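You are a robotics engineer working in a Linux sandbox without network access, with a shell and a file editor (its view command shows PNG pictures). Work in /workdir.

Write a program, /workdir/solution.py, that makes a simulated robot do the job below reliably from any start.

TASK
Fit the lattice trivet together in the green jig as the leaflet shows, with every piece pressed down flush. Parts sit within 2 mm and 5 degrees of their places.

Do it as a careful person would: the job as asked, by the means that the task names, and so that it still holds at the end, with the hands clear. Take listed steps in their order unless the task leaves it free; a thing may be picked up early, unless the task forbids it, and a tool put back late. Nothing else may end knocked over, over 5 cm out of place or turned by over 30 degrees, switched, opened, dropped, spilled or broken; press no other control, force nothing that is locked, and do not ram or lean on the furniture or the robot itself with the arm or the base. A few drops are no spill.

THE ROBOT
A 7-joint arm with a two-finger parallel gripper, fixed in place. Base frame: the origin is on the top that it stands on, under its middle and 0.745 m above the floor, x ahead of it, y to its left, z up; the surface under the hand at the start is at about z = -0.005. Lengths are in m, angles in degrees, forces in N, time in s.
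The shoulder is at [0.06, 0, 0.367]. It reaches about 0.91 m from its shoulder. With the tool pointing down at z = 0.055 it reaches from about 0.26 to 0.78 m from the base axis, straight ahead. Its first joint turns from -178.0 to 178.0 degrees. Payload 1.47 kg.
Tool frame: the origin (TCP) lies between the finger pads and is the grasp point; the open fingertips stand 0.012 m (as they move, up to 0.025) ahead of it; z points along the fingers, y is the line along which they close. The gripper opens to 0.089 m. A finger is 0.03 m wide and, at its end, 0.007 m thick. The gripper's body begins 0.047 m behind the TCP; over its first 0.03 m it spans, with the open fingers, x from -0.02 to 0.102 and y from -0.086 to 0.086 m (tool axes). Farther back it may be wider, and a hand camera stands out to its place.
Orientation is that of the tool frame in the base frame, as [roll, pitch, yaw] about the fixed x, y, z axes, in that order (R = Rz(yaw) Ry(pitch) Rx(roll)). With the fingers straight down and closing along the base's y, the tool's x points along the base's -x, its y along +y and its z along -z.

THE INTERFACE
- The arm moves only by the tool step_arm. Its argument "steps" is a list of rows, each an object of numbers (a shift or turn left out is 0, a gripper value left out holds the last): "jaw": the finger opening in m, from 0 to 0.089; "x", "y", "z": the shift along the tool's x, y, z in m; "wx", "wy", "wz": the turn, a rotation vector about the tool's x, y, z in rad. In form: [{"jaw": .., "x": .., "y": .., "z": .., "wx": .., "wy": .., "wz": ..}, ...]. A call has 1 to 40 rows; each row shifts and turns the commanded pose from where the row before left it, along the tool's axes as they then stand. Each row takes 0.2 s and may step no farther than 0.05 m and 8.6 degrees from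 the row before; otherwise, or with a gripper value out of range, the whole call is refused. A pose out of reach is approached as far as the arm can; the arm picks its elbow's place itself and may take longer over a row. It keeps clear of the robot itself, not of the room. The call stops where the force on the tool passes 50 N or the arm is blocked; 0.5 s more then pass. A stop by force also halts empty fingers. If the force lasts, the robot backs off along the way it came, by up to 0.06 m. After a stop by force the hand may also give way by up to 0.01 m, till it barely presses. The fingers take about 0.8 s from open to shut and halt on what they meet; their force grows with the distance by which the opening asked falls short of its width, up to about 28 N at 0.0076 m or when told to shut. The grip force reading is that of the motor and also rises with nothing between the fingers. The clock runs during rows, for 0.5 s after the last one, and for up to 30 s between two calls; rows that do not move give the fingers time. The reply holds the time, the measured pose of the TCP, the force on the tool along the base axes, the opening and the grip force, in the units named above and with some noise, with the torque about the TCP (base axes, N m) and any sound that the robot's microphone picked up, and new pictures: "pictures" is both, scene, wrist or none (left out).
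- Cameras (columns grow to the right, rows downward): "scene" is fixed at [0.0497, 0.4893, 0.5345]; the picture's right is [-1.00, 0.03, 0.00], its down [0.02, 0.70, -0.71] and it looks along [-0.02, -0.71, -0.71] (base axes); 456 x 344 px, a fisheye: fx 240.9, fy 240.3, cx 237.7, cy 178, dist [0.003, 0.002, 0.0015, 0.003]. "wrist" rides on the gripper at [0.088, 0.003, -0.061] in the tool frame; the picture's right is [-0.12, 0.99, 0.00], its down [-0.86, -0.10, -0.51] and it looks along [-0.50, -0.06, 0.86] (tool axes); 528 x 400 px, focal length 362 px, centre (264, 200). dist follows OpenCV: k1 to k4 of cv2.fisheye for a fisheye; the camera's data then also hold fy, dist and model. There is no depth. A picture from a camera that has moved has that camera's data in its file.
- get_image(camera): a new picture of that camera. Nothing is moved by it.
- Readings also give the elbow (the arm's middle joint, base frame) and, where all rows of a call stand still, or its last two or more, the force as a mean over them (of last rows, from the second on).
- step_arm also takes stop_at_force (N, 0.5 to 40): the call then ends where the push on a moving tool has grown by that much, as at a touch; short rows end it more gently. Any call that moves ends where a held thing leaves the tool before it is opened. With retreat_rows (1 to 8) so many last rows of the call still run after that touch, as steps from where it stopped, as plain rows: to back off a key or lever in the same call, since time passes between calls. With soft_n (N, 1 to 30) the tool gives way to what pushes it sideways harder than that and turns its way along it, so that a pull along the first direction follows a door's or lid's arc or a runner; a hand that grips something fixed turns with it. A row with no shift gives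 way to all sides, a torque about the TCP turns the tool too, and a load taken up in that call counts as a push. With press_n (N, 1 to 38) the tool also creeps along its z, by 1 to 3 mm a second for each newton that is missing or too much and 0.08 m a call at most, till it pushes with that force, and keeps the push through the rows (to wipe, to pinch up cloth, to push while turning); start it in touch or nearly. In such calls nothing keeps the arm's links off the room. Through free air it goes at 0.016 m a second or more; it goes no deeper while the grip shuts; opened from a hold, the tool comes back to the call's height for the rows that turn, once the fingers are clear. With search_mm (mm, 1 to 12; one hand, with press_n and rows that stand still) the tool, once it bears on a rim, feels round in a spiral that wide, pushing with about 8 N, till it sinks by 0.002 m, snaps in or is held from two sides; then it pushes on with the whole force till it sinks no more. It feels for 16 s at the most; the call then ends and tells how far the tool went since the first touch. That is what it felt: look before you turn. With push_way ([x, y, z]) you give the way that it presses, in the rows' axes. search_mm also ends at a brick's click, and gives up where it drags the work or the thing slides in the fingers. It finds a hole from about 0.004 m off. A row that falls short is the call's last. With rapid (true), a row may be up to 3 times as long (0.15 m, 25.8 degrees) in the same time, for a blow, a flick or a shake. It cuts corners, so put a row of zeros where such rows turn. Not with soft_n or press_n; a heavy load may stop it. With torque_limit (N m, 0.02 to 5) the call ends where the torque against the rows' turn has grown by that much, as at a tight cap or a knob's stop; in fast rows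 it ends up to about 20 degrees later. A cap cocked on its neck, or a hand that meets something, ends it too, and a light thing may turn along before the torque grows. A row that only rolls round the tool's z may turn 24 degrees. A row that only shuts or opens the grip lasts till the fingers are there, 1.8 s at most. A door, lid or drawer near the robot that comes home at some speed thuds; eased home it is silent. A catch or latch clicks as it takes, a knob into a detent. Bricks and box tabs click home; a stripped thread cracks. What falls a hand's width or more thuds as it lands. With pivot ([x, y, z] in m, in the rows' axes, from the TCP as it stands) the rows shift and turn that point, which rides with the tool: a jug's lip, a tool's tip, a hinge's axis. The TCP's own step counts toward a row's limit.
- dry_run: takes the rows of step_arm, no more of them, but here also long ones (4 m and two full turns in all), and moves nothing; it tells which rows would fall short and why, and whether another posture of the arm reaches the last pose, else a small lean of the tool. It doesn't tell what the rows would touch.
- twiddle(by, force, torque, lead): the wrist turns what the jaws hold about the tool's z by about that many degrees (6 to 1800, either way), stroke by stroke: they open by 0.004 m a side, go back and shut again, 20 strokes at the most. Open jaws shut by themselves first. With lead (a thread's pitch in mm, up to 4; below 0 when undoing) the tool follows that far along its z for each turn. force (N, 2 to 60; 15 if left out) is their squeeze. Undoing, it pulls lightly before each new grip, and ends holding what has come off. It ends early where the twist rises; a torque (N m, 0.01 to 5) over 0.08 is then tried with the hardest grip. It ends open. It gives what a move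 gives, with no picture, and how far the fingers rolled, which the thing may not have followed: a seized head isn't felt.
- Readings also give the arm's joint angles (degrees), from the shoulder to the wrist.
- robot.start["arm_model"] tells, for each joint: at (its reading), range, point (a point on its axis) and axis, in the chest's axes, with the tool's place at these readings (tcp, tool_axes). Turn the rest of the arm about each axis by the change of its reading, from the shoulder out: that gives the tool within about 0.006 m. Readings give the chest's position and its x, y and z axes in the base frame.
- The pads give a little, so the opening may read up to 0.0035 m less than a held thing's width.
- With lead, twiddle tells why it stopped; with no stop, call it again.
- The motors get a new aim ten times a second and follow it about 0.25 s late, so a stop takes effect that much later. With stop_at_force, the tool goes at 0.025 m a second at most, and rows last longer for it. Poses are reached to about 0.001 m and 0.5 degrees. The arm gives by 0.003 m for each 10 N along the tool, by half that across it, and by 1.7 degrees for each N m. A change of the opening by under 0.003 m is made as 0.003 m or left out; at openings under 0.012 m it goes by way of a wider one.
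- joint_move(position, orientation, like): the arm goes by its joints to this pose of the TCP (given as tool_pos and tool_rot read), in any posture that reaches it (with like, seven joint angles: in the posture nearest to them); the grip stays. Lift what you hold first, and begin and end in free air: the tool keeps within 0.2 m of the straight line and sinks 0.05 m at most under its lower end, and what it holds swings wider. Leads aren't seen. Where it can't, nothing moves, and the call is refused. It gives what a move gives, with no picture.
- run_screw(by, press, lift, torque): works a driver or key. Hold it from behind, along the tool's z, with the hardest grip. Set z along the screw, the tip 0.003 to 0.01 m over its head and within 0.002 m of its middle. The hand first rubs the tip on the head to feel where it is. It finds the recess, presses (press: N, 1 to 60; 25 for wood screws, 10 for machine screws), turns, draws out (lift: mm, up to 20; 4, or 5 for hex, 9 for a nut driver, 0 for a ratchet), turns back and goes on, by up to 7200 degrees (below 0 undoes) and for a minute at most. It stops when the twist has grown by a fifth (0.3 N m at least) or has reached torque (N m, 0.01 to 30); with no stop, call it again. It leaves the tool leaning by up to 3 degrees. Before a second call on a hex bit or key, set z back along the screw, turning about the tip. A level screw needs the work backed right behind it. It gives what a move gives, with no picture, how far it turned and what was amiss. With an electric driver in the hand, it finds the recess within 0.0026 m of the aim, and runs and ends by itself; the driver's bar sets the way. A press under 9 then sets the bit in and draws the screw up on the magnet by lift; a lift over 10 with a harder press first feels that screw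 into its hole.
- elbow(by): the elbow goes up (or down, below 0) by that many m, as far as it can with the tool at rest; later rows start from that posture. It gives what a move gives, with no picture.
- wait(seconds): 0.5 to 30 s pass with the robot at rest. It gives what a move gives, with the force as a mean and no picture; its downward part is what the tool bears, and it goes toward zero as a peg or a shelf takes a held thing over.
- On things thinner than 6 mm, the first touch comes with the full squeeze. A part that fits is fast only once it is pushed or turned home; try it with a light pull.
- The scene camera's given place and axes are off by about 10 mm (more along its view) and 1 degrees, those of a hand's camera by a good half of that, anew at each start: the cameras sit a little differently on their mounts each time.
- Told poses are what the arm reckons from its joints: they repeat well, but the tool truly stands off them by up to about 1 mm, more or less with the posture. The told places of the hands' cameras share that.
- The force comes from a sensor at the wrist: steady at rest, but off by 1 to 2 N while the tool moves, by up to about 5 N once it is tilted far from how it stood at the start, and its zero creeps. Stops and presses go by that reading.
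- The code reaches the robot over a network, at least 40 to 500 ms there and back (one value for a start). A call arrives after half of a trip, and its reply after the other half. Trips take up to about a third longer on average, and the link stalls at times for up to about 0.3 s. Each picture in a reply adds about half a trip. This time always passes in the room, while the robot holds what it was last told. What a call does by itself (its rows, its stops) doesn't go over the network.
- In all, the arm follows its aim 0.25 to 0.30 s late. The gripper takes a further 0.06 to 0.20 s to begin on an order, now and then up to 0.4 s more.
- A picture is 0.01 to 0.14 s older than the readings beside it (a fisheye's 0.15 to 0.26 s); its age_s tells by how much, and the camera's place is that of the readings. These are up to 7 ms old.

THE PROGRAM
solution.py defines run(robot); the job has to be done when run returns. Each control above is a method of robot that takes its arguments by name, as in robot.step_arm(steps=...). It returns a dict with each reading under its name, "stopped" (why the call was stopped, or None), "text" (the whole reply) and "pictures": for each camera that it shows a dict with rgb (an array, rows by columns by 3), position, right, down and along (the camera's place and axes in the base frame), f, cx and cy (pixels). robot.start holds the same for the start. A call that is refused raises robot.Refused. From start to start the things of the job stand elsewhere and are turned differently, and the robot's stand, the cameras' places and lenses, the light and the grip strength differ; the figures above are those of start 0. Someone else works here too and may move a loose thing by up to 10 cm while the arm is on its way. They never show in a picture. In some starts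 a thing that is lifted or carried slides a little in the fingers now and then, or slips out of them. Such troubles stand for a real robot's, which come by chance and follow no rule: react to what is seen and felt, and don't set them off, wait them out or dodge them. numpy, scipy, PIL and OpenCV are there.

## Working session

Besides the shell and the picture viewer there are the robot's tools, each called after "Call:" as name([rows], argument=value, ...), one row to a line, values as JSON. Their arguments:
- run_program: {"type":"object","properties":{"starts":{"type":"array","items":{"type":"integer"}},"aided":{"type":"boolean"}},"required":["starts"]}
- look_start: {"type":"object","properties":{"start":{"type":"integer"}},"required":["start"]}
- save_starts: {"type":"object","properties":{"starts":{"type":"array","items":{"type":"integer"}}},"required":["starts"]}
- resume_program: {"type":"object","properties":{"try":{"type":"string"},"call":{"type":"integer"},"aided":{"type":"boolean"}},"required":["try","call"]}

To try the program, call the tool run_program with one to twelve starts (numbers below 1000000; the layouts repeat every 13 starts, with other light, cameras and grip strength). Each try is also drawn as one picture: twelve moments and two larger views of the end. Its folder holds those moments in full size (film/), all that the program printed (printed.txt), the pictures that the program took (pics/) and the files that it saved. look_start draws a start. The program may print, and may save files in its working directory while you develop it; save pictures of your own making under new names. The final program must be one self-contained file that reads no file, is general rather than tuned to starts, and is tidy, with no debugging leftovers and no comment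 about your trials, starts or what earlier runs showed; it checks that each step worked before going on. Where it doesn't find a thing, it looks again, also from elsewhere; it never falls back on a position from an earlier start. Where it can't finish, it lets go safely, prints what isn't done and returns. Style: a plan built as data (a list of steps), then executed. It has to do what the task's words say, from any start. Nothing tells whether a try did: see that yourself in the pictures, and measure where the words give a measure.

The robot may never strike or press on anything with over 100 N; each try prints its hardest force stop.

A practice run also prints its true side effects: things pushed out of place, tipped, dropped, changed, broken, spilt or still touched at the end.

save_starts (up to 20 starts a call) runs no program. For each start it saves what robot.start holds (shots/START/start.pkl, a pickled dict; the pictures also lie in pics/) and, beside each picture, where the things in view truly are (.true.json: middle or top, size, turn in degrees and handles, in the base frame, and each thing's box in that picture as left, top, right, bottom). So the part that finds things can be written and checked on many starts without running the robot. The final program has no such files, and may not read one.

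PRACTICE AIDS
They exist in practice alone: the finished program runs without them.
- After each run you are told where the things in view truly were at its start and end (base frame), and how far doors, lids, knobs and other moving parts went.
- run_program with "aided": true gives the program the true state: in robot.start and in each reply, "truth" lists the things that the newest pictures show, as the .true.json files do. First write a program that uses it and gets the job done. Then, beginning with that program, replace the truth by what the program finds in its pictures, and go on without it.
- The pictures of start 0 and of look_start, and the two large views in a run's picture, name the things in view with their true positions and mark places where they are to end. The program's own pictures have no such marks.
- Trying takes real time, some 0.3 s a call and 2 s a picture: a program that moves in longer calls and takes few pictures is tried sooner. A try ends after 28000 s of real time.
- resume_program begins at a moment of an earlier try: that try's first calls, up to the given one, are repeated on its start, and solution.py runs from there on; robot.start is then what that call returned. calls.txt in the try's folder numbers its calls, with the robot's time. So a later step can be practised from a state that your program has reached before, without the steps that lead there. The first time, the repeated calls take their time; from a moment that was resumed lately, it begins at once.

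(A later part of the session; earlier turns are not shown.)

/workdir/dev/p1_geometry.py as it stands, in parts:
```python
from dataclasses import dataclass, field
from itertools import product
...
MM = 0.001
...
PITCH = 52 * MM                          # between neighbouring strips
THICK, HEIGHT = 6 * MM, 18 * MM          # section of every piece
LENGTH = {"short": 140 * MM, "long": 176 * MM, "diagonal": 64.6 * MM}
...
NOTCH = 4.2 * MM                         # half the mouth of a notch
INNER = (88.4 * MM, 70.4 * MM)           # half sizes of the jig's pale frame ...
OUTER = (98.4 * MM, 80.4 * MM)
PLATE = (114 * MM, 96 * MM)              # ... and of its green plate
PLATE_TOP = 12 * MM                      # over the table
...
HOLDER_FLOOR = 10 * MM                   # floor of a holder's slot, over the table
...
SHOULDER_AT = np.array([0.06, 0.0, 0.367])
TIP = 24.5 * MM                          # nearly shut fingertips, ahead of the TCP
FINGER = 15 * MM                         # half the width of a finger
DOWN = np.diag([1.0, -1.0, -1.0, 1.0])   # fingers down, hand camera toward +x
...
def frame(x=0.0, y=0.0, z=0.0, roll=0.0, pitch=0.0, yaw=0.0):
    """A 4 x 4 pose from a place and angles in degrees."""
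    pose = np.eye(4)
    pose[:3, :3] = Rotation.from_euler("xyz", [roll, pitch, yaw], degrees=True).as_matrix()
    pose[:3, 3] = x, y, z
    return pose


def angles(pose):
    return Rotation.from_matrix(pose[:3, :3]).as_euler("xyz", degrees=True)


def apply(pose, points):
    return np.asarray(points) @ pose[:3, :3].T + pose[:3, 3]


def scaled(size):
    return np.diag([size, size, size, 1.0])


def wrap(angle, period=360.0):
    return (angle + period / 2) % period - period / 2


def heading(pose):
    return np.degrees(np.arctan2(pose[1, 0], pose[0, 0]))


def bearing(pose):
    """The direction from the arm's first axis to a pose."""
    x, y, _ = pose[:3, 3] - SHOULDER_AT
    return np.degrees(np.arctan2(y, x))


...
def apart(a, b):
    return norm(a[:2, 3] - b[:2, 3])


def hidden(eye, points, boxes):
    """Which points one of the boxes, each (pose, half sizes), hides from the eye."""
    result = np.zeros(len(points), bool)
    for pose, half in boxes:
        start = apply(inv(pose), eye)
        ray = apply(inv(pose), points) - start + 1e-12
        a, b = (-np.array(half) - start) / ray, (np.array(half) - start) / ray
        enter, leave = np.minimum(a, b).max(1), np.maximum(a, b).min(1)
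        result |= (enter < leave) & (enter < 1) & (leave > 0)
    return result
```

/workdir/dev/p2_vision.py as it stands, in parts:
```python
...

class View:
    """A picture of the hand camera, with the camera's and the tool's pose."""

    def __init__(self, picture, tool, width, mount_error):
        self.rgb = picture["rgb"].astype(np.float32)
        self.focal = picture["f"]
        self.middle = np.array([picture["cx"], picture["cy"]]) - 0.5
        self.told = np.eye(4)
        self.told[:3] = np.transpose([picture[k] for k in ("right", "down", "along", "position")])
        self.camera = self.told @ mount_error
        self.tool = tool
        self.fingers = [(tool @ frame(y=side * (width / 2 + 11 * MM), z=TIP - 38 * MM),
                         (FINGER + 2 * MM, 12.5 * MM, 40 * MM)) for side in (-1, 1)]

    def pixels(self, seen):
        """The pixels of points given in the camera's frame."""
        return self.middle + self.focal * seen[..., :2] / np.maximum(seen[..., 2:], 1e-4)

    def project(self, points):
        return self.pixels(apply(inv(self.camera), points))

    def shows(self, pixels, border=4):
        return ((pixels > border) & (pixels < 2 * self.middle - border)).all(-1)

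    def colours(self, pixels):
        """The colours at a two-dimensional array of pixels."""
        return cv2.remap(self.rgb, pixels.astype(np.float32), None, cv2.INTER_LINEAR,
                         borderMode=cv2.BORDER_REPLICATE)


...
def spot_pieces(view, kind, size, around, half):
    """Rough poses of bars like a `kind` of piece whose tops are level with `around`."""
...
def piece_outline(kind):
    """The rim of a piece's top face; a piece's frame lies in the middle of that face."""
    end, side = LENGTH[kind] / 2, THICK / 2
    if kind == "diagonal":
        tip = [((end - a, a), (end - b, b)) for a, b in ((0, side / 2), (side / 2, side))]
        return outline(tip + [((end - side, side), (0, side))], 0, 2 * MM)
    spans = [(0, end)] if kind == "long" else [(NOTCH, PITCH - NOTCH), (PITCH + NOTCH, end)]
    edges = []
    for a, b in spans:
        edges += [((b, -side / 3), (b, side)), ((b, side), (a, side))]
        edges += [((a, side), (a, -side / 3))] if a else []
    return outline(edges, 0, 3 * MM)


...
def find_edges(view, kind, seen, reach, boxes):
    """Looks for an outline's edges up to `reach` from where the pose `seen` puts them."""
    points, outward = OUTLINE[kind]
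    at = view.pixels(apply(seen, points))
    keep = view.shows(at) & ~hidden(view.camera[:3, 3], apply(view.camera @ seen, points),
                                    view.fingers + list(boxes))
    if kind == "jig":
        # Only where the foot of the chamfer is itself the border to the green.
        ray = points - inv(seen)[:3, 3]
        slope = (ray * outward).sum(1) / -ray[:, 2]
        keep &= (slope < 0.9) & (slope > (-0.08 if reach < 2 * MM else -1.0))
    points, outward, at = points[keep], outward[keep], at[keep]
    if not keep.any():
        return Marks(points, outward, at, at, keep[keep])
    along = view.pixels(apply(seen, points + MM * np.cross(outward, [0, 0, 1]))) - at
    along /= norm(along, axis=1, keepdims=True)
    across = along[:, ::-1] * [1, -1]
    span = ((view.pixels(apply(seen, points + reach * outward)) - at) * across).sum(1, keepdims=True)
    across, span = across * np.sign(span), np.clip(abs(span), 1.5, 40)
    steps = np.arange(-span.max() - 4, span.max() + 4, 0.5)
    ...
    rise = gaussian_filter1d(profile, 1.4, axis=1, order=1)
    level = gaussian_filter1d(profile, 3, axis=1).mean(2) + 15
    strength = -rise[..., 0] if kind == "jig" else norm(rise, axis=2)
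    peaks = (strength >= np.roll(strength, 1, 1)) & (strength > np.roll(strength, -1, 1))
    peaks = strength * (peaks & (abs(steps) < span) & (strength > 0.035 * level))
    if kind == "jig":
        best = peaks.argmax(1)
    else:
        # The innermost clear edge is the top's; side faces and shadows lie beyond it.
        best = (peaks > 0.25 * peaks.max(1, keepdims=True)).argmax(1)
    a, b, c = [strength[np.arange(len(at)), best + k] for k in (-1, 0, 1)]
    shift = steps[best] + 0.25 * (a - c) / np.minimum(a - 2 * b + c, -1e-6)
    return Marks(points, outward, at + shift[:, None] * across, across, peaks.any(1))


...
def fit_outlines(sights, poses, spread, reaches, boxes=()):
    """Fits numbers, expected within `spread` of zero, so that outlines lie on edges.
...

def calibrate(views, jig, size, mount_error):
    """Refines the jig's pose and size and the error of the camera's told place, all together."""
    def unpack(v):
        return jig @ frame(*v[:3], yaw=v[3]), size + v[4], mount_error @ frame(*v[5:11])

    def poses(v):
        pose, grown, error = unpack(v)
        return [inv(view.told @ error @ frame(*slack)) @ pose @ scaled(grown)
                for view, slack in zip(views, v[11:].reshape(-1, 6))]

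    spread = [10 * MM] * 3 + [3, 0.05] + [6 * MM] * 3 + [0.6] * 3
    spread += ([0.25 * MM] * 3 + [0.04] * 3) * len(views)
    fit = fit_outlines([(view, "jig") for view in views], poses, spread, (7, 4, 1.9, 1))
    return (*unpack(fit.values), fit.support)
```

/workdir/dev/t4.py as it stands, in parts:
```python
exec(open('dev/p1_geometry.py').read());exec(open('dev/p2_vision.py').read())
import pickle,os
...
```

```bash
cd /workdir && mkdir -p dev/old && cp dev/p*.py dev/old/ && python3 - <<'E'
import re
s=open('dev/p2_vision.py').read()
s=s.replace('''class View:
    """A picture of the hand camera, with the camera's and the tool's pose."""

    def __init__(self, picture, tool, width, mount_error):
''','''def told_pose(picture):
    pose = np.eye(4)
    pose[:3] = np.transpose([picture[key] for key in ("right", "down", "along", "position")])
    return pose


class View:
    """A picture of the hand camera, with the camera's and the tool's pose."""

    def __init__(self, picture, width, mount, mount_error):
''').replace('''        self.told = np.eye(4)
        self.told[:3] = np.transpose([picture[k] for k in ("right", "down", "along", "position")])
        self.camera = self.told @ mount_error
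        self.tool = tool
        self.fingers = [(tool @''','''        self.told = told_pose(picture)
        self.camera = self.told @ mount_error
        self.tool = self.told @ inv(mount)
        self.fingers = [(self.tool @''').replace("[((end - side, side), (0, side))], 0, 2 * MM)","[((end - side, side), (0, side))], -BEVEL, 2 * MM)")
s=s.replace('''    if kind == "jig":
        best = peaks.argmax(1)
    else:
        # The innermost clear edge is the top's; side faces and shadows lie beyond it.
        best = (peaks > 0.25 * peaks.max(1, keepdims=True)).argmax(1)
''','''    # The innermost clear edge is the top's; side faces and shadows lie beyond it.
    clear = {"jig": 1.0, "diagonal": 0.6}.get(kind, 0.25)
    best = (peaks >= clear * peaks.max(1, keepdims=True)).argmax(1)
''')
s=s.replace('''def calibrate(views, jig, size, mount_error):''','''def calibrate(views, jig, size, mount_error, height_doubt=10 * MM):''').replace("spread = [10 * MM] * 3 + [3, 0.05]","spread = [10 * MM, 10 * MM, height_doubt, 3, 0.05]")
open('dev/p2_vision.py','w').write(s)
s=open('dev/p1_geometry.py').read()
s=s.replace('''INNER = (''','''BEVEL = 0.8 * MM                         # round the top of a diagonal
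INNER = (''').replace("from dataclasses import dataclass, field","from dataclasses import dataclass")
s=s.replace('''TIP = 24.5''','''WRIST = (76 * MM, 247 * MM)              # the wrist centre, beside and behind the TCP ...
SPAN = 0.64                              # ... and how far it may be from the shoulder
TIP = 24.5''')
s=s.replace('''def hidden(eye''','''def outward(pose):
    """The pose, or its half turn, whose x points away from the robot."""
    return pose if abs(wrap(heading(pose) - bearing(pose))) <= 90 else pose @ frame(yaw=180)


def in_reach(tool):
    x, y, z = apply(inv(tool), SHOULDER_AT)
    return np.hypot(np.hypot(x, y) - WRIST[0], z + WRIST[1]) < SPAN


def hidden(eye''')
open('dev/p1_geometry.py','w').write(s)
E
cat > dev/p3_arm.py <<'E'
# ---------------------------------------------------------------- the arm

class Setback(Exception):
    """A step didn't work; the message tells what was seen or felt."""


class Arm:
    """Moves the tool between poses of the base frame and keeps the newest readings."""

    def __init__(self, robot):
        self.robot = robot
        self.read(robot.start)
        self.mount = inv(self.pose) @ told_pose(robot.start["pictures"]["wrist"])
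        self.mount_error = np.eye(4)

    def read(self, reply, aim=None):
        """Takes in a reply; `aim` is the commanded pose where a push keeps the tool off it."""
        self.pose = frame(*reply["tool_pos"], *reply["tool_rot"])
        self.aim = self.pose if aim is None or reply["stopped"] else aim
        self.force = np.array(reply["ft_force"], float)
        self.width = reply["width"]
        self.joints = reply["joint angles"]
        self.stopped = reply["stopped"]

    def view(self):
        picture = self.robot.get_image(camera="wrist")["pictures"]["wrist"]
        return View(picture, self.width, self.mount, self.mount_error)

    def jaws(self, opening):
        self.read(self.robot.step_arm(steps=[{"jaw": float(opening)}]), self.aim)

    def rows(self, goals, stride):
        """Rows for step_arm that lead through the goals on straight lines."""
        rows, pose = [], self.aim
        for goal in goals:
            way = goal[:3, 3] - pose[:3, 3]
            turn = Rotation.from_matrix(pose[:3, :3].T @ goal[:3, :3]).as_rotvec()
            count = int(max(norm(way) / stride, norm(turn) / min(0.14, 6 * stride))) + 1
            for done in range(count):
                axes = pose[:3, :3] @ Rotation.from_rotvec(turn * done / count).as_matrix()
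                numbers = np.r_[axes.T @ way, turn] / count
                rows.append(dict(zip(("x", "y", "z", "wx", "wy", "wz"), numbers.tolist())))
            pose = goal
        return rows

    def move(self, *goals, stride=40 * MM, **options):
        """Goes through the goals and comes to rest; True unless the arm was stopped."""
        rows = self.rows(goals, stride) + [{}] * 3
        for first in range(0, len(rows), 40):
            self.read(self.robot.step_arm(steps=rows[first:first + 40], **options))
            if self.stopped:
                return False
        return True

    def go(self, *goals, **options):
        """A move that has to arrive."""
        if not self.move(*goals, **options):
            raise Setback(f"the arm stopped: {self.stopped}")
        if norm((self.pose - goals[-1])[:3, 3]) > 8 * MM:
            raise Setback("the arm fell short of its goal")

    def travel(self, goal, **options):
        """Goes up, across and down to the goal, keeping the camera off the robot's side."""
        level = max(self.pose[2, 3], goal[2, 3])
        way = [frame(z=level - pose[2, 3]) @ pose for pose in (self.pose, goal)]
        swing = [wrap(heading(pose) - bearing(pose)) for pose in way]
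        if abs(swing[0] - swing[1]) > 100:
            middle = frame(*(way[0] + way[1])[:3, 3] / 2)
            way.insert(1, middle @ frame(yaw=bearing(middle) + np.mean(swing)) @ DOWN)
        self.go(*way, goal, **options)

    def look(self, target, distance, swing=0, lean=10):
        """A view of the target from a distance; the tool leans more where it has to."""
        for lean in range(lean, 70, 5):
            tool = frame(yaw=bearing(target) + swing, pitch=-lean) @ DOWN
            camera = tool @ self.mount @ self.mount_error
            tool[:3, 3] = target[:3, 3] - apply(camera, [0, -0.1 * distance, distance])
            if in_reach(tool):
                break
        self.travel(tool)
        return self.view()

    def unwind(self):
        """Rises, and brings the last joint to mid-range and the elbow up."""
        self.move(frame(z=max(0.0, 0.33 - self.pose[2, 3])) @ self.pose)
        self.read(self.robot.step_arm(steps=[{"wz": float(np.radians(-self.joints[6]) / 10)}] * 10))
        self.read(self.robot.elbow(by=0.2))

    def lower(self, goal, force, step):
        """Sinks toward the goal and past it till it pushes with `force`: the height then left.

        The aim gives way to sideways forces, so that the push is straight."""
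        free, give = self.force, np.zeros(3)
        height = self.aim[2, 3] - goal[2, 3]
        while self.force[2] - free[2] < force and self.pose[2, 3] > goal[2, 3] - 4 * MM:
            height -= step
            if self.force[2] - free[2] > 1.5:
                give += np.clip(0.2 * (self.force - free), -1, 1) * MM
            aim = frame(give[0], give[1], height) @ goal
            self.read(self.robot.step_arm(steps=self.rows([aim], 5 * MM)), aim)
            if self.stopped or self.pose[2, 3] - aim[2, 3] > 30 * MM:
                raise Setback(f"the arm didn't sink: {self.stopped}")
        return self.pose[2, 3] - goal[2, 3]


E
cat > dev/p4_job.py <<'E'
# ---------------------------------------------------------------- the plan

@dataclass(eq=False)
class Step:
    """One piece: where its top belongs in the jig at size 1, and where along it to press."""
    name: str
    kind: str
    seat: np.ndarray
    presses: tuple = (0.0,)


def make_plan():
    """The leaflet's order: short strips, long strips across them, then a diamond of diagonals."""
    plan = [Step(f"short strip {n}", "short", frame(k * PITCH, 0, HEIGHT, yaw=90))
            for n, k in enumerate((-1, 0, 1), 1)]
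    plan += [Step(f"long strip {n}", "long", frame(0, k * PITCH, HEIGHT), (0.0, -PITCH, PITCH))
             for n, k in enumerate((0, -1, 1), 1)]
    plan += [Step(f"diagonal {n}", "diagonal", frame(a * PITCH / 2, b * PITCH / 2, HEIGHT, yaw=-45 * a * b))
             for n, (a, b) in enumerate(product((1, -1), (-1, 1)), 1)]
    return plan


# Grips in the order of preference: (place along the piece, most lean in degrees).
GRIPS = {"short": ((0.0, 20), (-PITCH / 2, 36)),
         "long": ((PITCH / 2, 16), (-PITCH / 2, 26), (-1.46 * PITCH, 36)),
         "diagonal": ((0.0, 24),)}
GRIP_DEPTH = {"short": 9.5 * MM, "long": 10 * MM, "diagonal": 8 * MM}
# How far over its seat a piece meets the rim of its place.
RIM = {"short": HEIGHT / 3, "long": HEIGHT, "diagonal": HEIGHT}
# Shifts along and across a piece, in mm, that are tried in turn while it lands on that rim.
FEELS = sorted(product(np.arange(-3, 4) * 1.2, (-1, 0, 1)), key=lambda s: np.hypot(s[0], 1.8 * s[1]))


# ---------------------------------------------------------------- the job

class Job:
    def __init__(self, robot):
        self.arm = Arm(robot)
        self.jig, self.size = None, 1.0
        self.done = []
        self.last_seen = {}
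        self.holder_drawn = False

    # Finding the jig.

    def find_jig(self):
        arm = self.arm
        ahead = bearing(arm.pose)
        arm.unwind()
        for turn in (0, -40, 40, 80, -80, -120, 120):
            now = bearing(arm.pose)
            ways = np.linspace(now, np.clip(ahead + turn, -160, 160), 6)[1:]
            arm.move(*[frame(SHOULDER_AT[0], yaw=way) @ frame(0.38, 0, 0.4, pitch=-45) @ DOWN for way in ways])
            score, jig, _ = spot_jig(arm.view())
            if score > 0.6 and self.measure_jig(jig):
                return
        raise Setback("the green jig wasn't found")

    def measure_jig(self, jig):
        """Measures the jig and the camera's mount from several sides; True if the views agree."""
        arm = self.arm
        views = [arm.look(jig, 0.45, lean=20)]
        score, jig, size = spot_jig(views[0])
        if score < 0.6:
            return False
        error = np.eye(4)
        for distance, swing, lean in ((0.27, 0, 15), (0.26, -80, 0), (0.17, 0, 0), (0.22, 90, 0)):
            jig, size, error, _ = calibrate(views, jig, size, error)
            views.append(arm.look(jig, distance, swing, lean))
        jig, size, error, support = calibrate(views, jig, size, error)
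        if support < 0.6:
            return False
        jig = frame(z=self.press_on(outward(jig), 3, 12 * MM)) @ jig
        jig, self.size, arm.mount_error, support = calibrate(views, jig, size, error, 0.02 * MM)
        self.jig = jig if apply(inv(jig), SHOULDER_AT)[1] > 0 else jig @ frame(yaw=180)
        return support > 0.7

    def seat(self, step):
        return outward(self.jig @ scaled(self.size) @ step.seat @ scaled(1 / self.size))

    def box(self, kind, pose):
        """The room that a piece takes, just short of its top."""
        half = np.array([LENGTH[kind] + 2 * MM, THICK + 2 * MM, HEIGHT - 3 * MM]) * self.size / 2
        return pose @ frame(z=-HEIGHT * self.size / 2), half

    # Finding pieces.

    def measure(self, view, kind, pose, spread, reaches=(3, 2, 1), boxes=()):
        """A piece's pose, refined within `spread` (x, y, z in mm, pitch, yaw), and the fit."""
        def moved(v):
            return pose @ frame(*v[:3] * MM, 0, *v[3:])

        fit = fit_outlines([(view, kind)], lambda v: [inv(view.camera) @ moved(v) @ scaled(self.size)],
                           spread, reaches, boxes)
        return moved(fit.values), fit

    def sightings(self, view, kind, around, half):
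        """Rough poses of loose pieces of a kind."""
        level = self.jig[2, 3] + (HOLDER_FLOOR + HEIGHT - PLATE_TOP) * self.size
        around = frame(*around[:2, 3], level)
        found = spot_pieces(view, kind, self.size, around, half)
        rivals = spot_pieces(view, "long", self.size, around, half) if kind == "short" else []
        return [outward(pose) for score, pose in found
                if (abs(apply(inv(self.jig), pose[:3, 3]))[:2] > PLATE).any()
                and not any(other > score and apart(pose, at) < 30 * MM for other, at in rivals)]

    def pieces_at(self, place, kind):
        """The upright loose pieces of a kind that a close look at a place shows."""
        view = self.arm.look(place, 0.26)
        fits = [self.measure(view, kind, pose, (3, 2, 0.3, 0, 2)) for pose in self.sightings(view, kind, place, 0.22)]
        return [pose for pose, fit in fits if fit.support > 0.55 and fit.ends > 0.3]

    def leads(self, kind):
        """Places worth a close look: where the kind was last seen, then what wider views show."""
        if kind in self.last_seen:
            yield self.last_seen[kind]
        for way in (20, 160, 90, -30, -150):
            place = self.jig @ frame(yaw=way) @ frame(x=0.22)
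            yield from self.sightings(self.arm.look(place, 0.45, lean=20), kind, place, 0.36)[:3]

    def find(self, kind):
        """The loose pieces of a kind that stand together, the nearest to the robot first."""
        for place in self.leads(kind):
            pieces = self.pieces_at(place, kind)
            if pieces:
                self.last_seen[kind] = frame(*np.mean(pieces, 0)[:3, 3])
                return sorted(pieces, key=radius)
        raise Setback("no such piece was found")

    # Handling a piece.

    def grip(self, kind, piece):
        """The tool's pose, in a piece's frame, for the best grip in reach, and its lean."""
        for along, most in GRIPS[kind]:
            for lean in range(0, most + 1, 2):
                depth = GRIP_DEPTH[kind] * self.size - FINGER * np.sin(np.radians(lean))
                grip = frame(along * self.size, 0, -depth, pitch=-lean) @ DOWN @ frame(z=-TIP)
                if in_reach(piece @ grip):
                    return grip
        raise Setback("the piece is out of reach")

    def holding(self):
        return abs(self.arm.width - THICK * self.size) < 3 * MM

    def grasp(self, kind, piece):
        """Shuts the fingers on a piece: its pose in the tool's frame."""
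        arm = self.arm
        grip = self.grip(kind, piece)
        arm.jaws(28 * MM)
        arm.travel(frame(z=45 * MM) @ piece @ grip)
        piece, fit = self.measure(arm.view(), kind, piece, (3, 2, 0.3, 0, 2))
        if fit.support < 0.55 or fit.ends < 0.3:
            raise Setback("the piece isn't where it was seen")
        arm.go(frame(z=16 * MM) @ piece @ grip)
        arm.go(piece @ grip, stride=4 * MM, stop_at_force=6)
        arm.jaws(0)
        if not self.holding():
            raise Setback(f"the fingers shut to {arm.width / MM:.1f} mm")
        hold = inv(arm.pose) @ piece
        return frame(hold[0, 3], 0, hold[2, 3], 180, angles(hold)[1], 0)

    def draw_holder(self, strips):
        """Draws the holder a little nearer, by the gripped strip, if its last strip is hard to reach."""
        easy = frame(-PITCH / 2, pitch=-16) @ DOWN @ frame(z=-TIP)
        if self.holder_drawn or in_reach(strips[-1] @ easy):
            return
        self.holder_drawn = True
        middle = frame(*np.mean(strips, 0)[:3, 3])
        turn = np.clip(wrap(bearing(middle) - heading(strips[0])) / 4, -16, 16)
        shift = frame(*self.jig[:3, 1] * 32 * MM) @ middle @ frame(yaw=turn) @ inv(middle)
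        self.arm.move(shift @ self.arm.pose, stride=3 * MM, stop_at_force=10)

    def in_hand(self, view, kind, hold):
        piece, fit = self.measure(view, kind, view.tool @ hold, (2, 0.3, 0, 0, 0.2), (2, 1))
        return inv(view.tool) @ piece, fit

    def sight_seat(self, view, step, held):
        """The seat as the jig and the strips in it show it from just above."""
        seat = self.seat(step)
        things = [("jig", self.jig)] + [(s.kind, self.seat(s)) for s in self.done]
        boxes = [self.box(kind, pose) for kind, pose in things[1:] + [(step.kind, held)]]

        def moved(v):
            return seat @ frame(*v[:3] * MM, yaw=v[3])

        def poses(v):
            return [inv(view.camera) @ moved(v) @ inv(seat) @ pose @ scaled(self.size) for _, pose in things]

        fit = fit_outlines([(view, kind) for kind, _ in things], poses, (1, 1, 0.5, 0.3), (1.9, 1), boxes)
        return moved(fit.values)

    def insert(self, step, hold):
        """Carries the held piece over its seat and feels it in."""
        arm = self.arm
        rim = RIM[step.kind] * self.size
        arm.go(frame(z=12 * MM) @ arm.pose, stride=4 * MM)
        arm.travel(frame(z=30 * MM) @ self.seat(step) @ inv(hold), stride=15 * MM)
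        if not self.holding():
            raise Setback("the piece slipped out of the fingers")
        view = arm.view()
        hold, fit = self.in_hand(view, step.kind, hold)
        seat = self.sight_seat(view, step, view.tool @ hold)
        for along, across in FEELS:
            goal = seat @ frame(along * MM, across * MM) @ inv(hold)
            arm.go(frame(z=rim + 6 * MM) @ goal, stride=8 * MM)
            arm.go(frame(z=rim + 2 * MM) @ goal)
            left = arm.lower(goal, 4.5, 1.5 * MM)
            if left < max(3 * MM, rim / 3):
                return
        raise Setback("the piece didn't go into its place")

    def let_go(self):
        """Eases off, opens the fingers a little and lifts them clear."""
        arm = self.arm
        arm.move(arm.pose)
        arm.jaws(max(arm.width, 11 * MM))
        arm.move(frame(z=45 * MM) @ arm.pose, stride=10 * MM)

    def press_on(self, spot, force, room=7 * MM):
        """Presses a spot with the shut fingertips: how far over the spot they come to rest."""
        arm = self.arm
        goal = spot @ frame(z=TIP) @ DOWN
        if arm.width > 2 * MM:
            arm.jaws(0)
        arm.travel(frame(z=room) @ goal)
        height = arm.lower(goal, force, 1.5 * MM if force < 10 else 3 * MM)
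        arm.move(frame(z=room + 3 * MM) @ goal)
        return height

    def press_home(self, step):
        """Presses a piece down and makes sure by touch that it is flush."""
        for along in step.presses:
            spot = self.seat(step) @ frame(x=along * self.size)
            height = self.press_on(spot, 18)
            if height > MM:
                height = self.press_on(spot, 36)
            if abs(height) > 1.5 * MM:
                raise Setback(f"its top is {height / MM:+.1f} mm off flush")

    def check_seated(self, view, step):
        boxes = [self.box(s.kind, self.seat(s)) for s in self.done if s is not step]
        seat = self.seat(step)
        piece, fit = self.measure(view, step.kind, seat, (2, 1, 0.5, 0.5, 1), (2, 1), boxes)
        if fit.support < 0.5 or apart(piece, seat) > 2.5 * MM:
            raise Setback("it isn't seen in its place")

    def fit_piece(self, step):
        pieces = self.find(step.kind)
        hold = self.grasp(step.kind, pieces[0])
        if step.kind == "long":
            self.draw_holder(pieces)
        self.insert(step, hold)
        self.let_go()
        self.check_seated(self.arm.view(), step)
        self.press_home(step)

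    def carry_out(self, step):
        for _ in range(3):
            try:
                self.fit_piece(step)
            except Setback as setback:
                print(f"{step.name}: {setback}")
                self.let_go()
            else:
                self.done.append(step)
                return
        raise Setback(f"{step.name} couldn't be fitted")


def run(robot):
    plan = make_plan()
    job = Job(robot)
    try:
        job.find_jig()
        for step in plan:
            job.carry_out(step)
        job.arm.look(job.jig, 0.26)
        print("The trivet is fitted together and pressed flush.")
    except (Setback, robot.Refused) as setback:
        job.let_go()
        print(f"Stopped: {setback}. Not done: {', '.join(s.name for s in plan if s not in job.done)}.")
E
cat > dev/harness.py <<'E'


# ======== development harness ========
import sys,pickle,time,traceback
_run=run
NM={'short':'short trivet strip','long':'long trivet strip','diagonal':'pale diagonal'}
class Spy:
    def __init__(s,r): s.r=r;s.start=r.start;s.Refused=r.Refused;s.last=r.start;s.truth=r.start.get('truth');s.n=0;s.clock=0
    def __getattr__(s,n):
        def f(**k):
            r=getattr(s.r,n)(**k);s.n+=1
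            if 'clock' in r: s.clock=r['clock'];s.last=r
            if r.get('truth') is not None and n=='get_image': s.truth=r['truth']
            for l in r['text'].split('\n'):
                if any(w in l for w in ('sound','heard','click','thud','short','stopped')): print('   !!',s.n,l)
            return r
        return f
def run(robot):
    real=sys.stdout;sys.stdout=open('out.txt','w',buffering=1);np.set_printoptions(suppress=True,precision=2,linewidth=200)
    spy=Spy(robot);LOG=[];J=[]
    def hook(cls,name,after):
        g=getattr(cls,name,None)
        if g is None: return
        def f(self,*a,**k):
            r=g(self,*a,**k);after(self,r,*a,**k);return r
        setattr(cls,name,f)
    def tr(kind,pose):
        L=[t for t in spy.truth or [] if t['name']==NM[kind]]
        if not L: return ''
        t=min(L,key=lambda t:norm(t['centre']-pose[:3,3]))
        return 'TRUE %s yaw %.0f tilt %s'%((apply(inv(pose),t['centre'])*1e3+[0,0,9*J[0].size]).round(1),wrap(t['yaw']-heading(pose),180),t.get('tilt'))
    def onview(arm,v):
        v.n=len(LOG);d=dict(v.__dict__);d['rgb']=d['rgb'].astype(np.uint8);LOG.append((d,spy.truth,spy.n))
        print(' view',v.n,'call',spy.n,'t',spy.clock,arm.joints)
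    hook(Arm,'view',onview)
    hook(Job,'__init__',lambda s,r,*a:J.append(s))
    hook(Job,'measure',lambda s,r,v,kind,*a,**k:print('  measure',sys._getframe(2).f_code.co_name,kind,r[1].values,'sup %.2f ends %.2f n %d'%(r[1].support,r[1].ends,r[1].count),tr(kind,r[0])))
    hook(Job,'sight_seat',lambda s,r,v,step,*a:print('  seat',(inv(s.seat(step))@r)[:3,3]*1e3,'%.2f'%heading(inv(s.seat(step))@r)))
    hook(Job,'grasp',lambda s,r,*a,**k:print('  hold',r[:3,3]*1e3,angles(r),'w',s.arm.width,spy.last['grip_force'],'call',spy.n))
    hook(Job,'measure_jig',lambda s,r,*a:print('  jig',r,None if s.jig is None else (s.jig[:3,3]*1e3,heading(s.jig)),s.size,s.arm.mount_error[:3,3]*1e3,angles(s.arm.mount_error)))
    hook(Arm,'lower',lambda s,r,goal,f,*a,**k:print('  lower',sys._getframe(2).f_code.co_name,f,'left %.1f'%(r*1e3),'off',frame(yaw=heading(goal))[:2,:2].T@(s.pose-goal)[:2,3]*1e3,'F',frame(yaw=heading(goal))[:3,:3].T@s.force,'T',frame(yaw=heading(goal))[:3,:3].T@spy.last['torque'],'call',spy.n))
    global calibrate,spot_jig
    c0,s0=calibrate,spot_jig
    def calibrate(*a):
        r=c0(*a);print('  cal',r[0][:3,3]*1e3,'%.4f sup %.2f'%(r[1],r[3]),r[2][:3,3]*1e3);return r
    def spot_jig(*a):
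        r=s0(*a);print('  spot %.2f'%r[0],r[1][:3,3]*1e3);return r
    g=Job.carry_out
    def co(s,step): print('=====',step.name,'call',spy.n);return g(s,step)
    Job.carry_out=co
    try: _run(spy)
    except Exception: traceback.print_exc(file=sys.stdout)
    j=J[0]
    if j.jig is not None:
        for s in make_plan(): print('END',s.name,tr(s.kind,j.seat(s)))
    print('cpu',time.process_time())
    pickle.dump(dict(log=LOG,jig=j.jig,size=j.size,error=j.arm.mount_error),open('log.pkl','wb'))
    sys.stdout=real
    print(''.join(l for l in open('out.txt') if l[0] not in ' =Ec'))
E
cat > dev/mk.sh <<'E'
cd /workdir; cat dev/p1_geometry.py dev/p2_vision.py dev/p3_arm.py dev/p4_job.py $@ > solution.py; python3 -c "import ast;ast.parse(open('solution.py').read())"
E
sh dev/mk.sh dev/harness.py; python3 -c "
import pickle;s=pickle.load(open('shots/0/start.pkl','rb'));print(s.keys(),s.get('stopped','NOKEY'))"
```

```text
dict_keys(['stopped', 'text', 'clock', 'tool_pos', 'tool_rot', 'ft_force', 'torque', 'width', 'grip_force', 'joint angles', 'elbow', 'chest position', 'chest axes', 'pictures', 'arm_model']) None
```

Call:
run_program(starts=[0,2], aided=true)

```text
start 0: the program ran to its end; ended at 250 s after 152 calls; force stops 0; side effects: none; picture: runs/011_start0/film.png
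truly, at the start (base frame, m): short trivet strip middle [0.699, -0.149, 0.014], turned -158.0 degrees; long trivet strip middle [0.712, -0.344, 0.014], turned 11.0 degrees; short trivet strip middle [0.716, -0.191, 0.014], turned -158.0 degrees; long trivet strip middle [0.72, -0.389, 0.014], turned 11.0 degrees; short trivet strip middle [0.71, -0.243, 0.014], turned -157.0 degrees; long trivet strip middle [0.729, -0.434, 0.014], turned 11.0 degrees; pale diagonal middle [0.311, -0.247, 0.014], turned -9.0 degrees; pale diagonal middle [0.303, -0.292, 0.014], turned -9.0 degrees; pale diagonal middle [0.296, -0.337, 0.014], turned -11.0 degrees; pale diagonal middle [0.289, -0.382, 0.014], turned 172.0 degrees; short strip holder middle [0.716, -0.191, 0.003], turned -158.0 degrees
truly, at the end (base frame, m): short trivet strip middle [0.435, -0.351, 0.017], turned 94.0 degrees; long trivet strip middle [0.712, -0.344, 0.014], turned 11.0 degrees; short trivet strip middle [0.488, -0.347, 0.017], turned 94.0 degrees; long trivet strip middle [0.72, -0.389, 0.014], turned 11.0 degrees; short trivet strip middle [0.541, -0.344, 0.017], turned 94.0 degrees; long trivet strip middle [0.729, -0.434, 0.014], turned 11.0 degrees; pale diagonal middle [0.311, -0.247, 0.014], turned -9.0 degrees; pale diagonal middle [0.303, -0.292, 0.014], turned -9.0 degrees; pale diagonal middle [0.296, -0.337, 0.014], turned -11.0 degrees; pale diagonal middle [0.289, -0.382, 0.014], turned 172.0 degrees; long strip holder middle [0.72, -0.389, 0.003], turned -169.0 degrees; short strip holder middle [0.715, -0.191, 0.003], turned -158.0 degrees; leaflet middle [0.437, -0.553, 0.118], turned -175.0 degrees
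long strip 1: the arm fell short of its goal
long strip 1: the arm fell short of its goal
long strip 1: the arm fell short of its goal
Stopped: long strip 1 couldn't be fitted. Not done: long strip 1, long strip 2, long strip 3, diagonal 1, diagonal 2, diagonal 3, diagonal 4.

start 2: the program ran to its end; ended at 337 s after 193 calls; force stops 1, the hardest at 50 N; side effects: none; picture: runs/011_start2/film.png
truly, at the start (base frame, m): short trivet strip middle [0.691, -0.203, 0.014], turned 180.0 degrees; long trivet strip middle [0.622, -0.462, 0.014], turned 21.0 degrees; short trivet strip middle [0.691, -0.249, 0.014], turned 180.0 degrees; long trivet strip middle [0.638, -0.504, 0.014], turned 21.0 degrees; short trivet strip middle [0.69, -0.294, 0.014], turned 180.0 degrees; long trivet strip middle [0.654, -0.547, 0.014], turned 21.0 degrees; pale diagonal middle [0.163, -0.265, 0.014], turned 21.0 degrees; pale diagonal middle [0.179, -0.308, 0.014], turned 21.0 degrees; pale diagonal middle [0.195, -0.351, 0.014], turned 21.0 degrees; pale diagonal middle [0.211, -0.394, 0.014], turned 21.0 degrees; diagonal holder middle [0.187, -0.33, 0.002], turned -159.0 degrees; leaflet middle [0.233, -0.612, 0.126], turned 172.0 degrees
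truly, at the end (base frame, m): short trivet strip middle [0.374, -0.414, 0.016], turned 84.0 degrees; long trivet strip middle [0.622, -0.462, 0.014], turned 21.0 degrees; short trivet strip middle [0.361, -0.413, 0.016], turned 84.0 degrees; long trivet strip middle [0.638, -0.504, 0.014], turned 21.0 degrees; short trivet strip middle [0.374, -0.418, 0.034], turned 84.0 degrees; long trivet strip middle [0.654, -0.547, 0.014], turned 21.0 degrees; pale diagonal middle [0.163, -0.265, 0.014], turned 21.0 degrees; pale diagonal middle [0.179, -0.308, 0.014], turned 21.0 degrees; pale diagonal middle [0.195, -0.351, 0.014], turned 21.0 degrees; pale diagonal middle [0.211, -0.394, 0.014], turned 21.0 degrees; leaflet middle [0.233, -0.612, 0.126], turned 172.0 degrees; diagonal holder middle [0.187, -0.33, 0.002], turned -159.0 degrees; long strip holder middle [0.638, -0.504, 0.002], turned -159.0 degrees; short strip holder middle [0.691, -0.249, 0.002], turned 180.0 degrees
short strip 1: the arm didn't sink: stopped in row 1: the force on the tool passed its limit at 50 N (the readings are from after the stop); the commanded pose is now the measured one
short strip 1: the arm fell short of its goal
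short strip 1: the piece didn't go into its place
Stopped: short strip 1 couldn't be fitted. Not done: short strip 1, short strip 2, short strip 3, long strip 1, long strip 2, long strip 3, diagonal 1, diagonal 2, diagonal 3, diagonal 4.
```

```bash
cd /workdir; cut -c1-170 $(ls -d runs/* | tail -1)/out.txt | grep -v "^ view"
```

```text
  spot 0.81 [ 422.2 -416.2    7.5]
  spot 0.81 [ 422.1 -423.2    7.5]
  cal [ 424.54 -424.7     9.38] 1.0242 sup 1.00 [0.31 0.79 0.89]
  cal [ 424.42 -425.02    8.03] 1.0178 sup 1.00 [ 0.74 -0.08  4.96]
  cal [ 427.72 -419.39    8.69] 1.0159 sup 0.99 [-5.26  2.46  5.8 ]
  cal [ 427.96 -419.41    7.23] 1.0172 sup 1.00 [-5.75  1.79  6.69]
  cal [ 427.95 -419.2     7.35] 1.0168 sup 1.00 [-5.9  2.1  6.8]
  lower press_on 3 left -0.5 off [0.25 0.03] F [-2.81  1.7   7.9 ] T [ 0.05  0.02 -0.01] call 27
  cal [ 427.97 -419.22    6.9 ] 1.0170 sup 1.00 [-5.9   1.85  7.13]
  jig True (array([ 427.97, -419.22,    6.9 ]), np.float64(-6.372052172904501)) 1.017002438360096 [-5.9   1.85  7.13] [ 0.64  0.11 -0.23]
===== short strip 1 call 28
  measure pieces_at short [-0.51 -0.72 -0.1   0.   -0.36] sup 0.93 ends 0.82 n 106 TRUE [-1.3  0.1  0.1] yaw 0 tilt 0
  measure pieces_at short [-0.13  0.59 -0.07  0.    1.66] sup 0.92 ends 0.72 n 107 TRUE [-0.7 -0.2  0.1] yaw 0 tilt 0
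  measure pieces_at short [-0.29  1.42 -0.02  0.   -0.4 ] sup 0.92 ends 0.70 n 89 TRUE [-0.5 -0.5 -0. ] yaw 0 tilt 0
  measure pieces_at short [-0.15 -2.2   0.05  0.    1.02] sup 0.65 ends 0.05 n 72 TRUE [101.  131.5  -0.1] yaw -21 tilt 0
  measure pieces_at short [ 0.85 -0.89  0.05  0.   -0.28] sup 0.28 ends 0.50 n 39 TRUE [-202.2   21.4   -0.1] yaw 80 tilt 0
  measure grasp short [0.09 0.59 0.04 0.   0.01] sup 0.83 ends 0.81 n 112 TRUE [-0.8 -0.8  0. ] yaw 0 tilt 0
  hold [ 0.35  0.   15.26] [180.   -0.4   0. ] w 0.0061 23.6 call 38
  measure in_hand short [-1.06  0.06 -0.    0.   -0.06] sup 0.49 ends 0.33 n 49 TRUE [ 0.8 -0.6  0.4] yaw -0 tilt 1
  seat [ 0.13 -0.2  -0.38] -0.04
  lower insert 4.5 left 2.3 off [-0.72  0.56] F [-1.81 -0.91  6.1 ] T [ 0.02 -0.14 -0.03] call 49
  measure check_seated short [ 0.66  0.13  0.01 -0.64 -0.07] sup 0.94 ends 0.91 n 112 TRUE [-0.1 -0.5 -0.1] yaw 0 tilt 0
   !! 59 stopped in row 1: the force on the tool passed its limit at 50 N (the readings are from after the stop); the commanded pose is now the measured one
short strip 1: the arm didn't sink: stopped in row 1: the force on the tool passed its limit at 50 N (the readings are from after the stop); the commanded pose is now the
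  measure pieces_at short [ 0.77 -0.75 -0.37  0.   -0.41] sup 0.67 ends 0.66 n 112 TRUE [-1.2 -0.3  0.4] yaw 0 tilt 0
  measure pieces_at short [ 1.07  0.06 -0.38  0.   -0.4 ] sup 0.92 ends 0.75 n 112 TRUE [-0.5 -1.1  0.4] yaw 0 tilt 0
  measure grasp short [-0.42 -0.09 -0.21  0.    0.05] sup 0.80 ends 0.59 n 112 TRUE [-0.1 -1.   0.6] yaw 0 tilt 0
  hold [-0.55  0.   14.51] [180.    0.1   0. ] w 0.0061 23.6 call 70
  measure in_hand short [ 0.18  0.08  0.    0.   -0.08] sup 0.63 ends 0.53 n 49 TRUE [ 0.1 -0.7  0.6] yaw 1 tilt 0
  seat [ 0.13 -0.04 -0.33] -0.04
short strip 1: the arm fell short of its goal
  measure pieces_at short [ 1.    0.41 -0.37  0.   -0.36] sup 0.89 ends 0.75 n 112 TRUE [-1.4 -0.1  0.4] yaw 0 tilt 0
  measure grasp short [-0.23  0.02 -0.19  0.   -0.  ] sup 0.77 ends 0.66 n 112 TRUE [-1.2 -0.1  0.5] yaw 0 tilt 0
  hold [-0.22  0.   14.89] [180.   -0.3   0. ] w 0.0061 23.5 call 86
  measure in_hand short [-0.17 -0.05  0.    0.   -0.1 ] sup 0.55 ends 0.56 n 49 TRUE [-0.1 -0.6  0.2] yaw 1 tilt 1
  seat [ 0.28 -0.21 -0.43] -0.05
  lower insert 4.5 left 10.5 off [1.84 2.33] F [-2.72 -1.81 23.2 ] T [-0.08  0.13  0.  ] call 95
  lower insert 4.5 left 8.5 off [ 0.53 -0.47] F [ 3.3  -0.74 20.2 ] T [0.05 0.02 0.  ] call 100
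  lower insert 4.5 left 8.4 off [-1.41 -0.11] F [-2.64 -1.6  16.4 ] T [ 0.03 -0.06  0.01] call 104
  lower insert 4.5 left 8.6 off [-0.47  0.56] F [-0.83  0.21 12.2 ] T [0.04 0.   0.  ] call 108
  lower insert 4.5 left 9.0 off [-0.98  1.32] F [-1.33 -1.66 11.1 ] T [ 0.04  0.28 -0.02] call 112
  lower insert 4.5 left 9.4 off [0.16 3.01] F [-1.04  1.19 10.5 ] T [0.14 0.06 0.03] call 117
  lower insert 4.5 left 9.4 off [0.65 1.97] F [-0.81  0.01 11.  ] T [0.13 0.11 0.03] call 122
  lower insert 4.5 left 8.9 off [0.55 1.41] F [-2.64 -0.69 12.  ] T [ 0.05  0.22 -0.02] call 127
  lower insert 4.5 left 9.4 off [-0.01  1.66] F [-2.07 -0.43  9.8 ] T [0.06 0.15 0.01] call 131
  lower insert 4.5 left 9.5 off [0.03 2.16] F [-1.69  1.62 12.1 ] T [ 0.14  0.18 -0.01] call 136
  lower insert 4.5 left 9.8 off [0.19 1.91] F [-3.79 -0.32 11.8 ] T [0.1  0.14 0.02] call 140
  lower insert 4.5 left 9.8 off [0.7  2.53] F [ 0.12  1.62 13.2 ] T [ 0.14  0.09 -0.05] call 145
  lower insert 4.5 left 9.3 off [-0.18  2.14] F [-1.57 -1.28 15.2 ] T [0.15 0.28 0.02] call 150
  lower insert 4.5 left 8.5 off [1.26 0.52] F [-2.23  0.16 11.5 ] T [0.14 0.11 0.  ] call 155
  lower insert 4.5 left 9.5 off [0.42 1.54] F [-0.64 -0.57 11.2 ] T [0.09 0.13 0.02] call 159
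  lower insert 4.5 left 9.7 off [-0.24  1.8 ] F [-1.38  0.65 11.3 ] T [0.14 0.07 0.02] call 163
  lower insert 4.5 left 9.6 off [0.06 2.24] F [-2.53  1.03 11.3 ] T [0.15 0.15 0.02] call 167
  lower insert 4.5 left 9.7 off [0.31 2.35] F [-0.13 -0.62 14.1 ] T [0.14 0.05 0.  ] call 172
  lower insert 4.5 left 9.4 off [-0.31  1.39] F [-2.24 -0.65 15.5 ] T [0.11 0.21 0.03] call 177
  lower insert 4.5 left 9.7 off [-0.24  2.3 ] F [-4.93 -0.04 16.1 ] T [0.21 0.18 0.01] call 182
  lower insert 4.5 left 9.5 off [0.62 1.6 ] F [-3.47 -0.48 15.7 ] T [0.11 0.2  0.01] call 187
short strip 1: the piece didn't go into its place
Stopped: short strip 1 couldn't be fitted. Not done: short strip 1, short strip 2, short strip 3, long strip 1, long strip 2, long strip 3, diagonal 1, diagonal 2, diagon
END short strip 1 TRUE [ 0.7 -0.3 -0.1] yaw 0 tilt 0
END short strip 2 TRUE [  0.7 -53.2  -0.1] yaw 0 tilt 0
END short strip 3 TRUE [   0.7 -106.1   -0.1] yaw 0 tilt 0
END long strip 1 TRUE [197.6 -21.   -2.1] yaw 27 tilt 0
END long strip 2 TRUE [197.6  31.9  -2.1] yaw 27 tilt 0
END long strip 3 TRUE [197.6 -73.9  -2.1] yaw 27 tilt 0
END diagonal 1 TRUE [-153.8  192.5   -2.1] yaw -18 tilt 0
END diagonal 2 TRUE [-155.1 -191.2   -2.1] yaw 72 tilt 0
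END diagonal 3 TRUE [-155.1 -116.4   -2.1] yaw 72 tilt 0
END diagonal 4 TRUE [-153.8  117.7   -2.1] yaw -18 tilt 0
cpu 10.148726234
```

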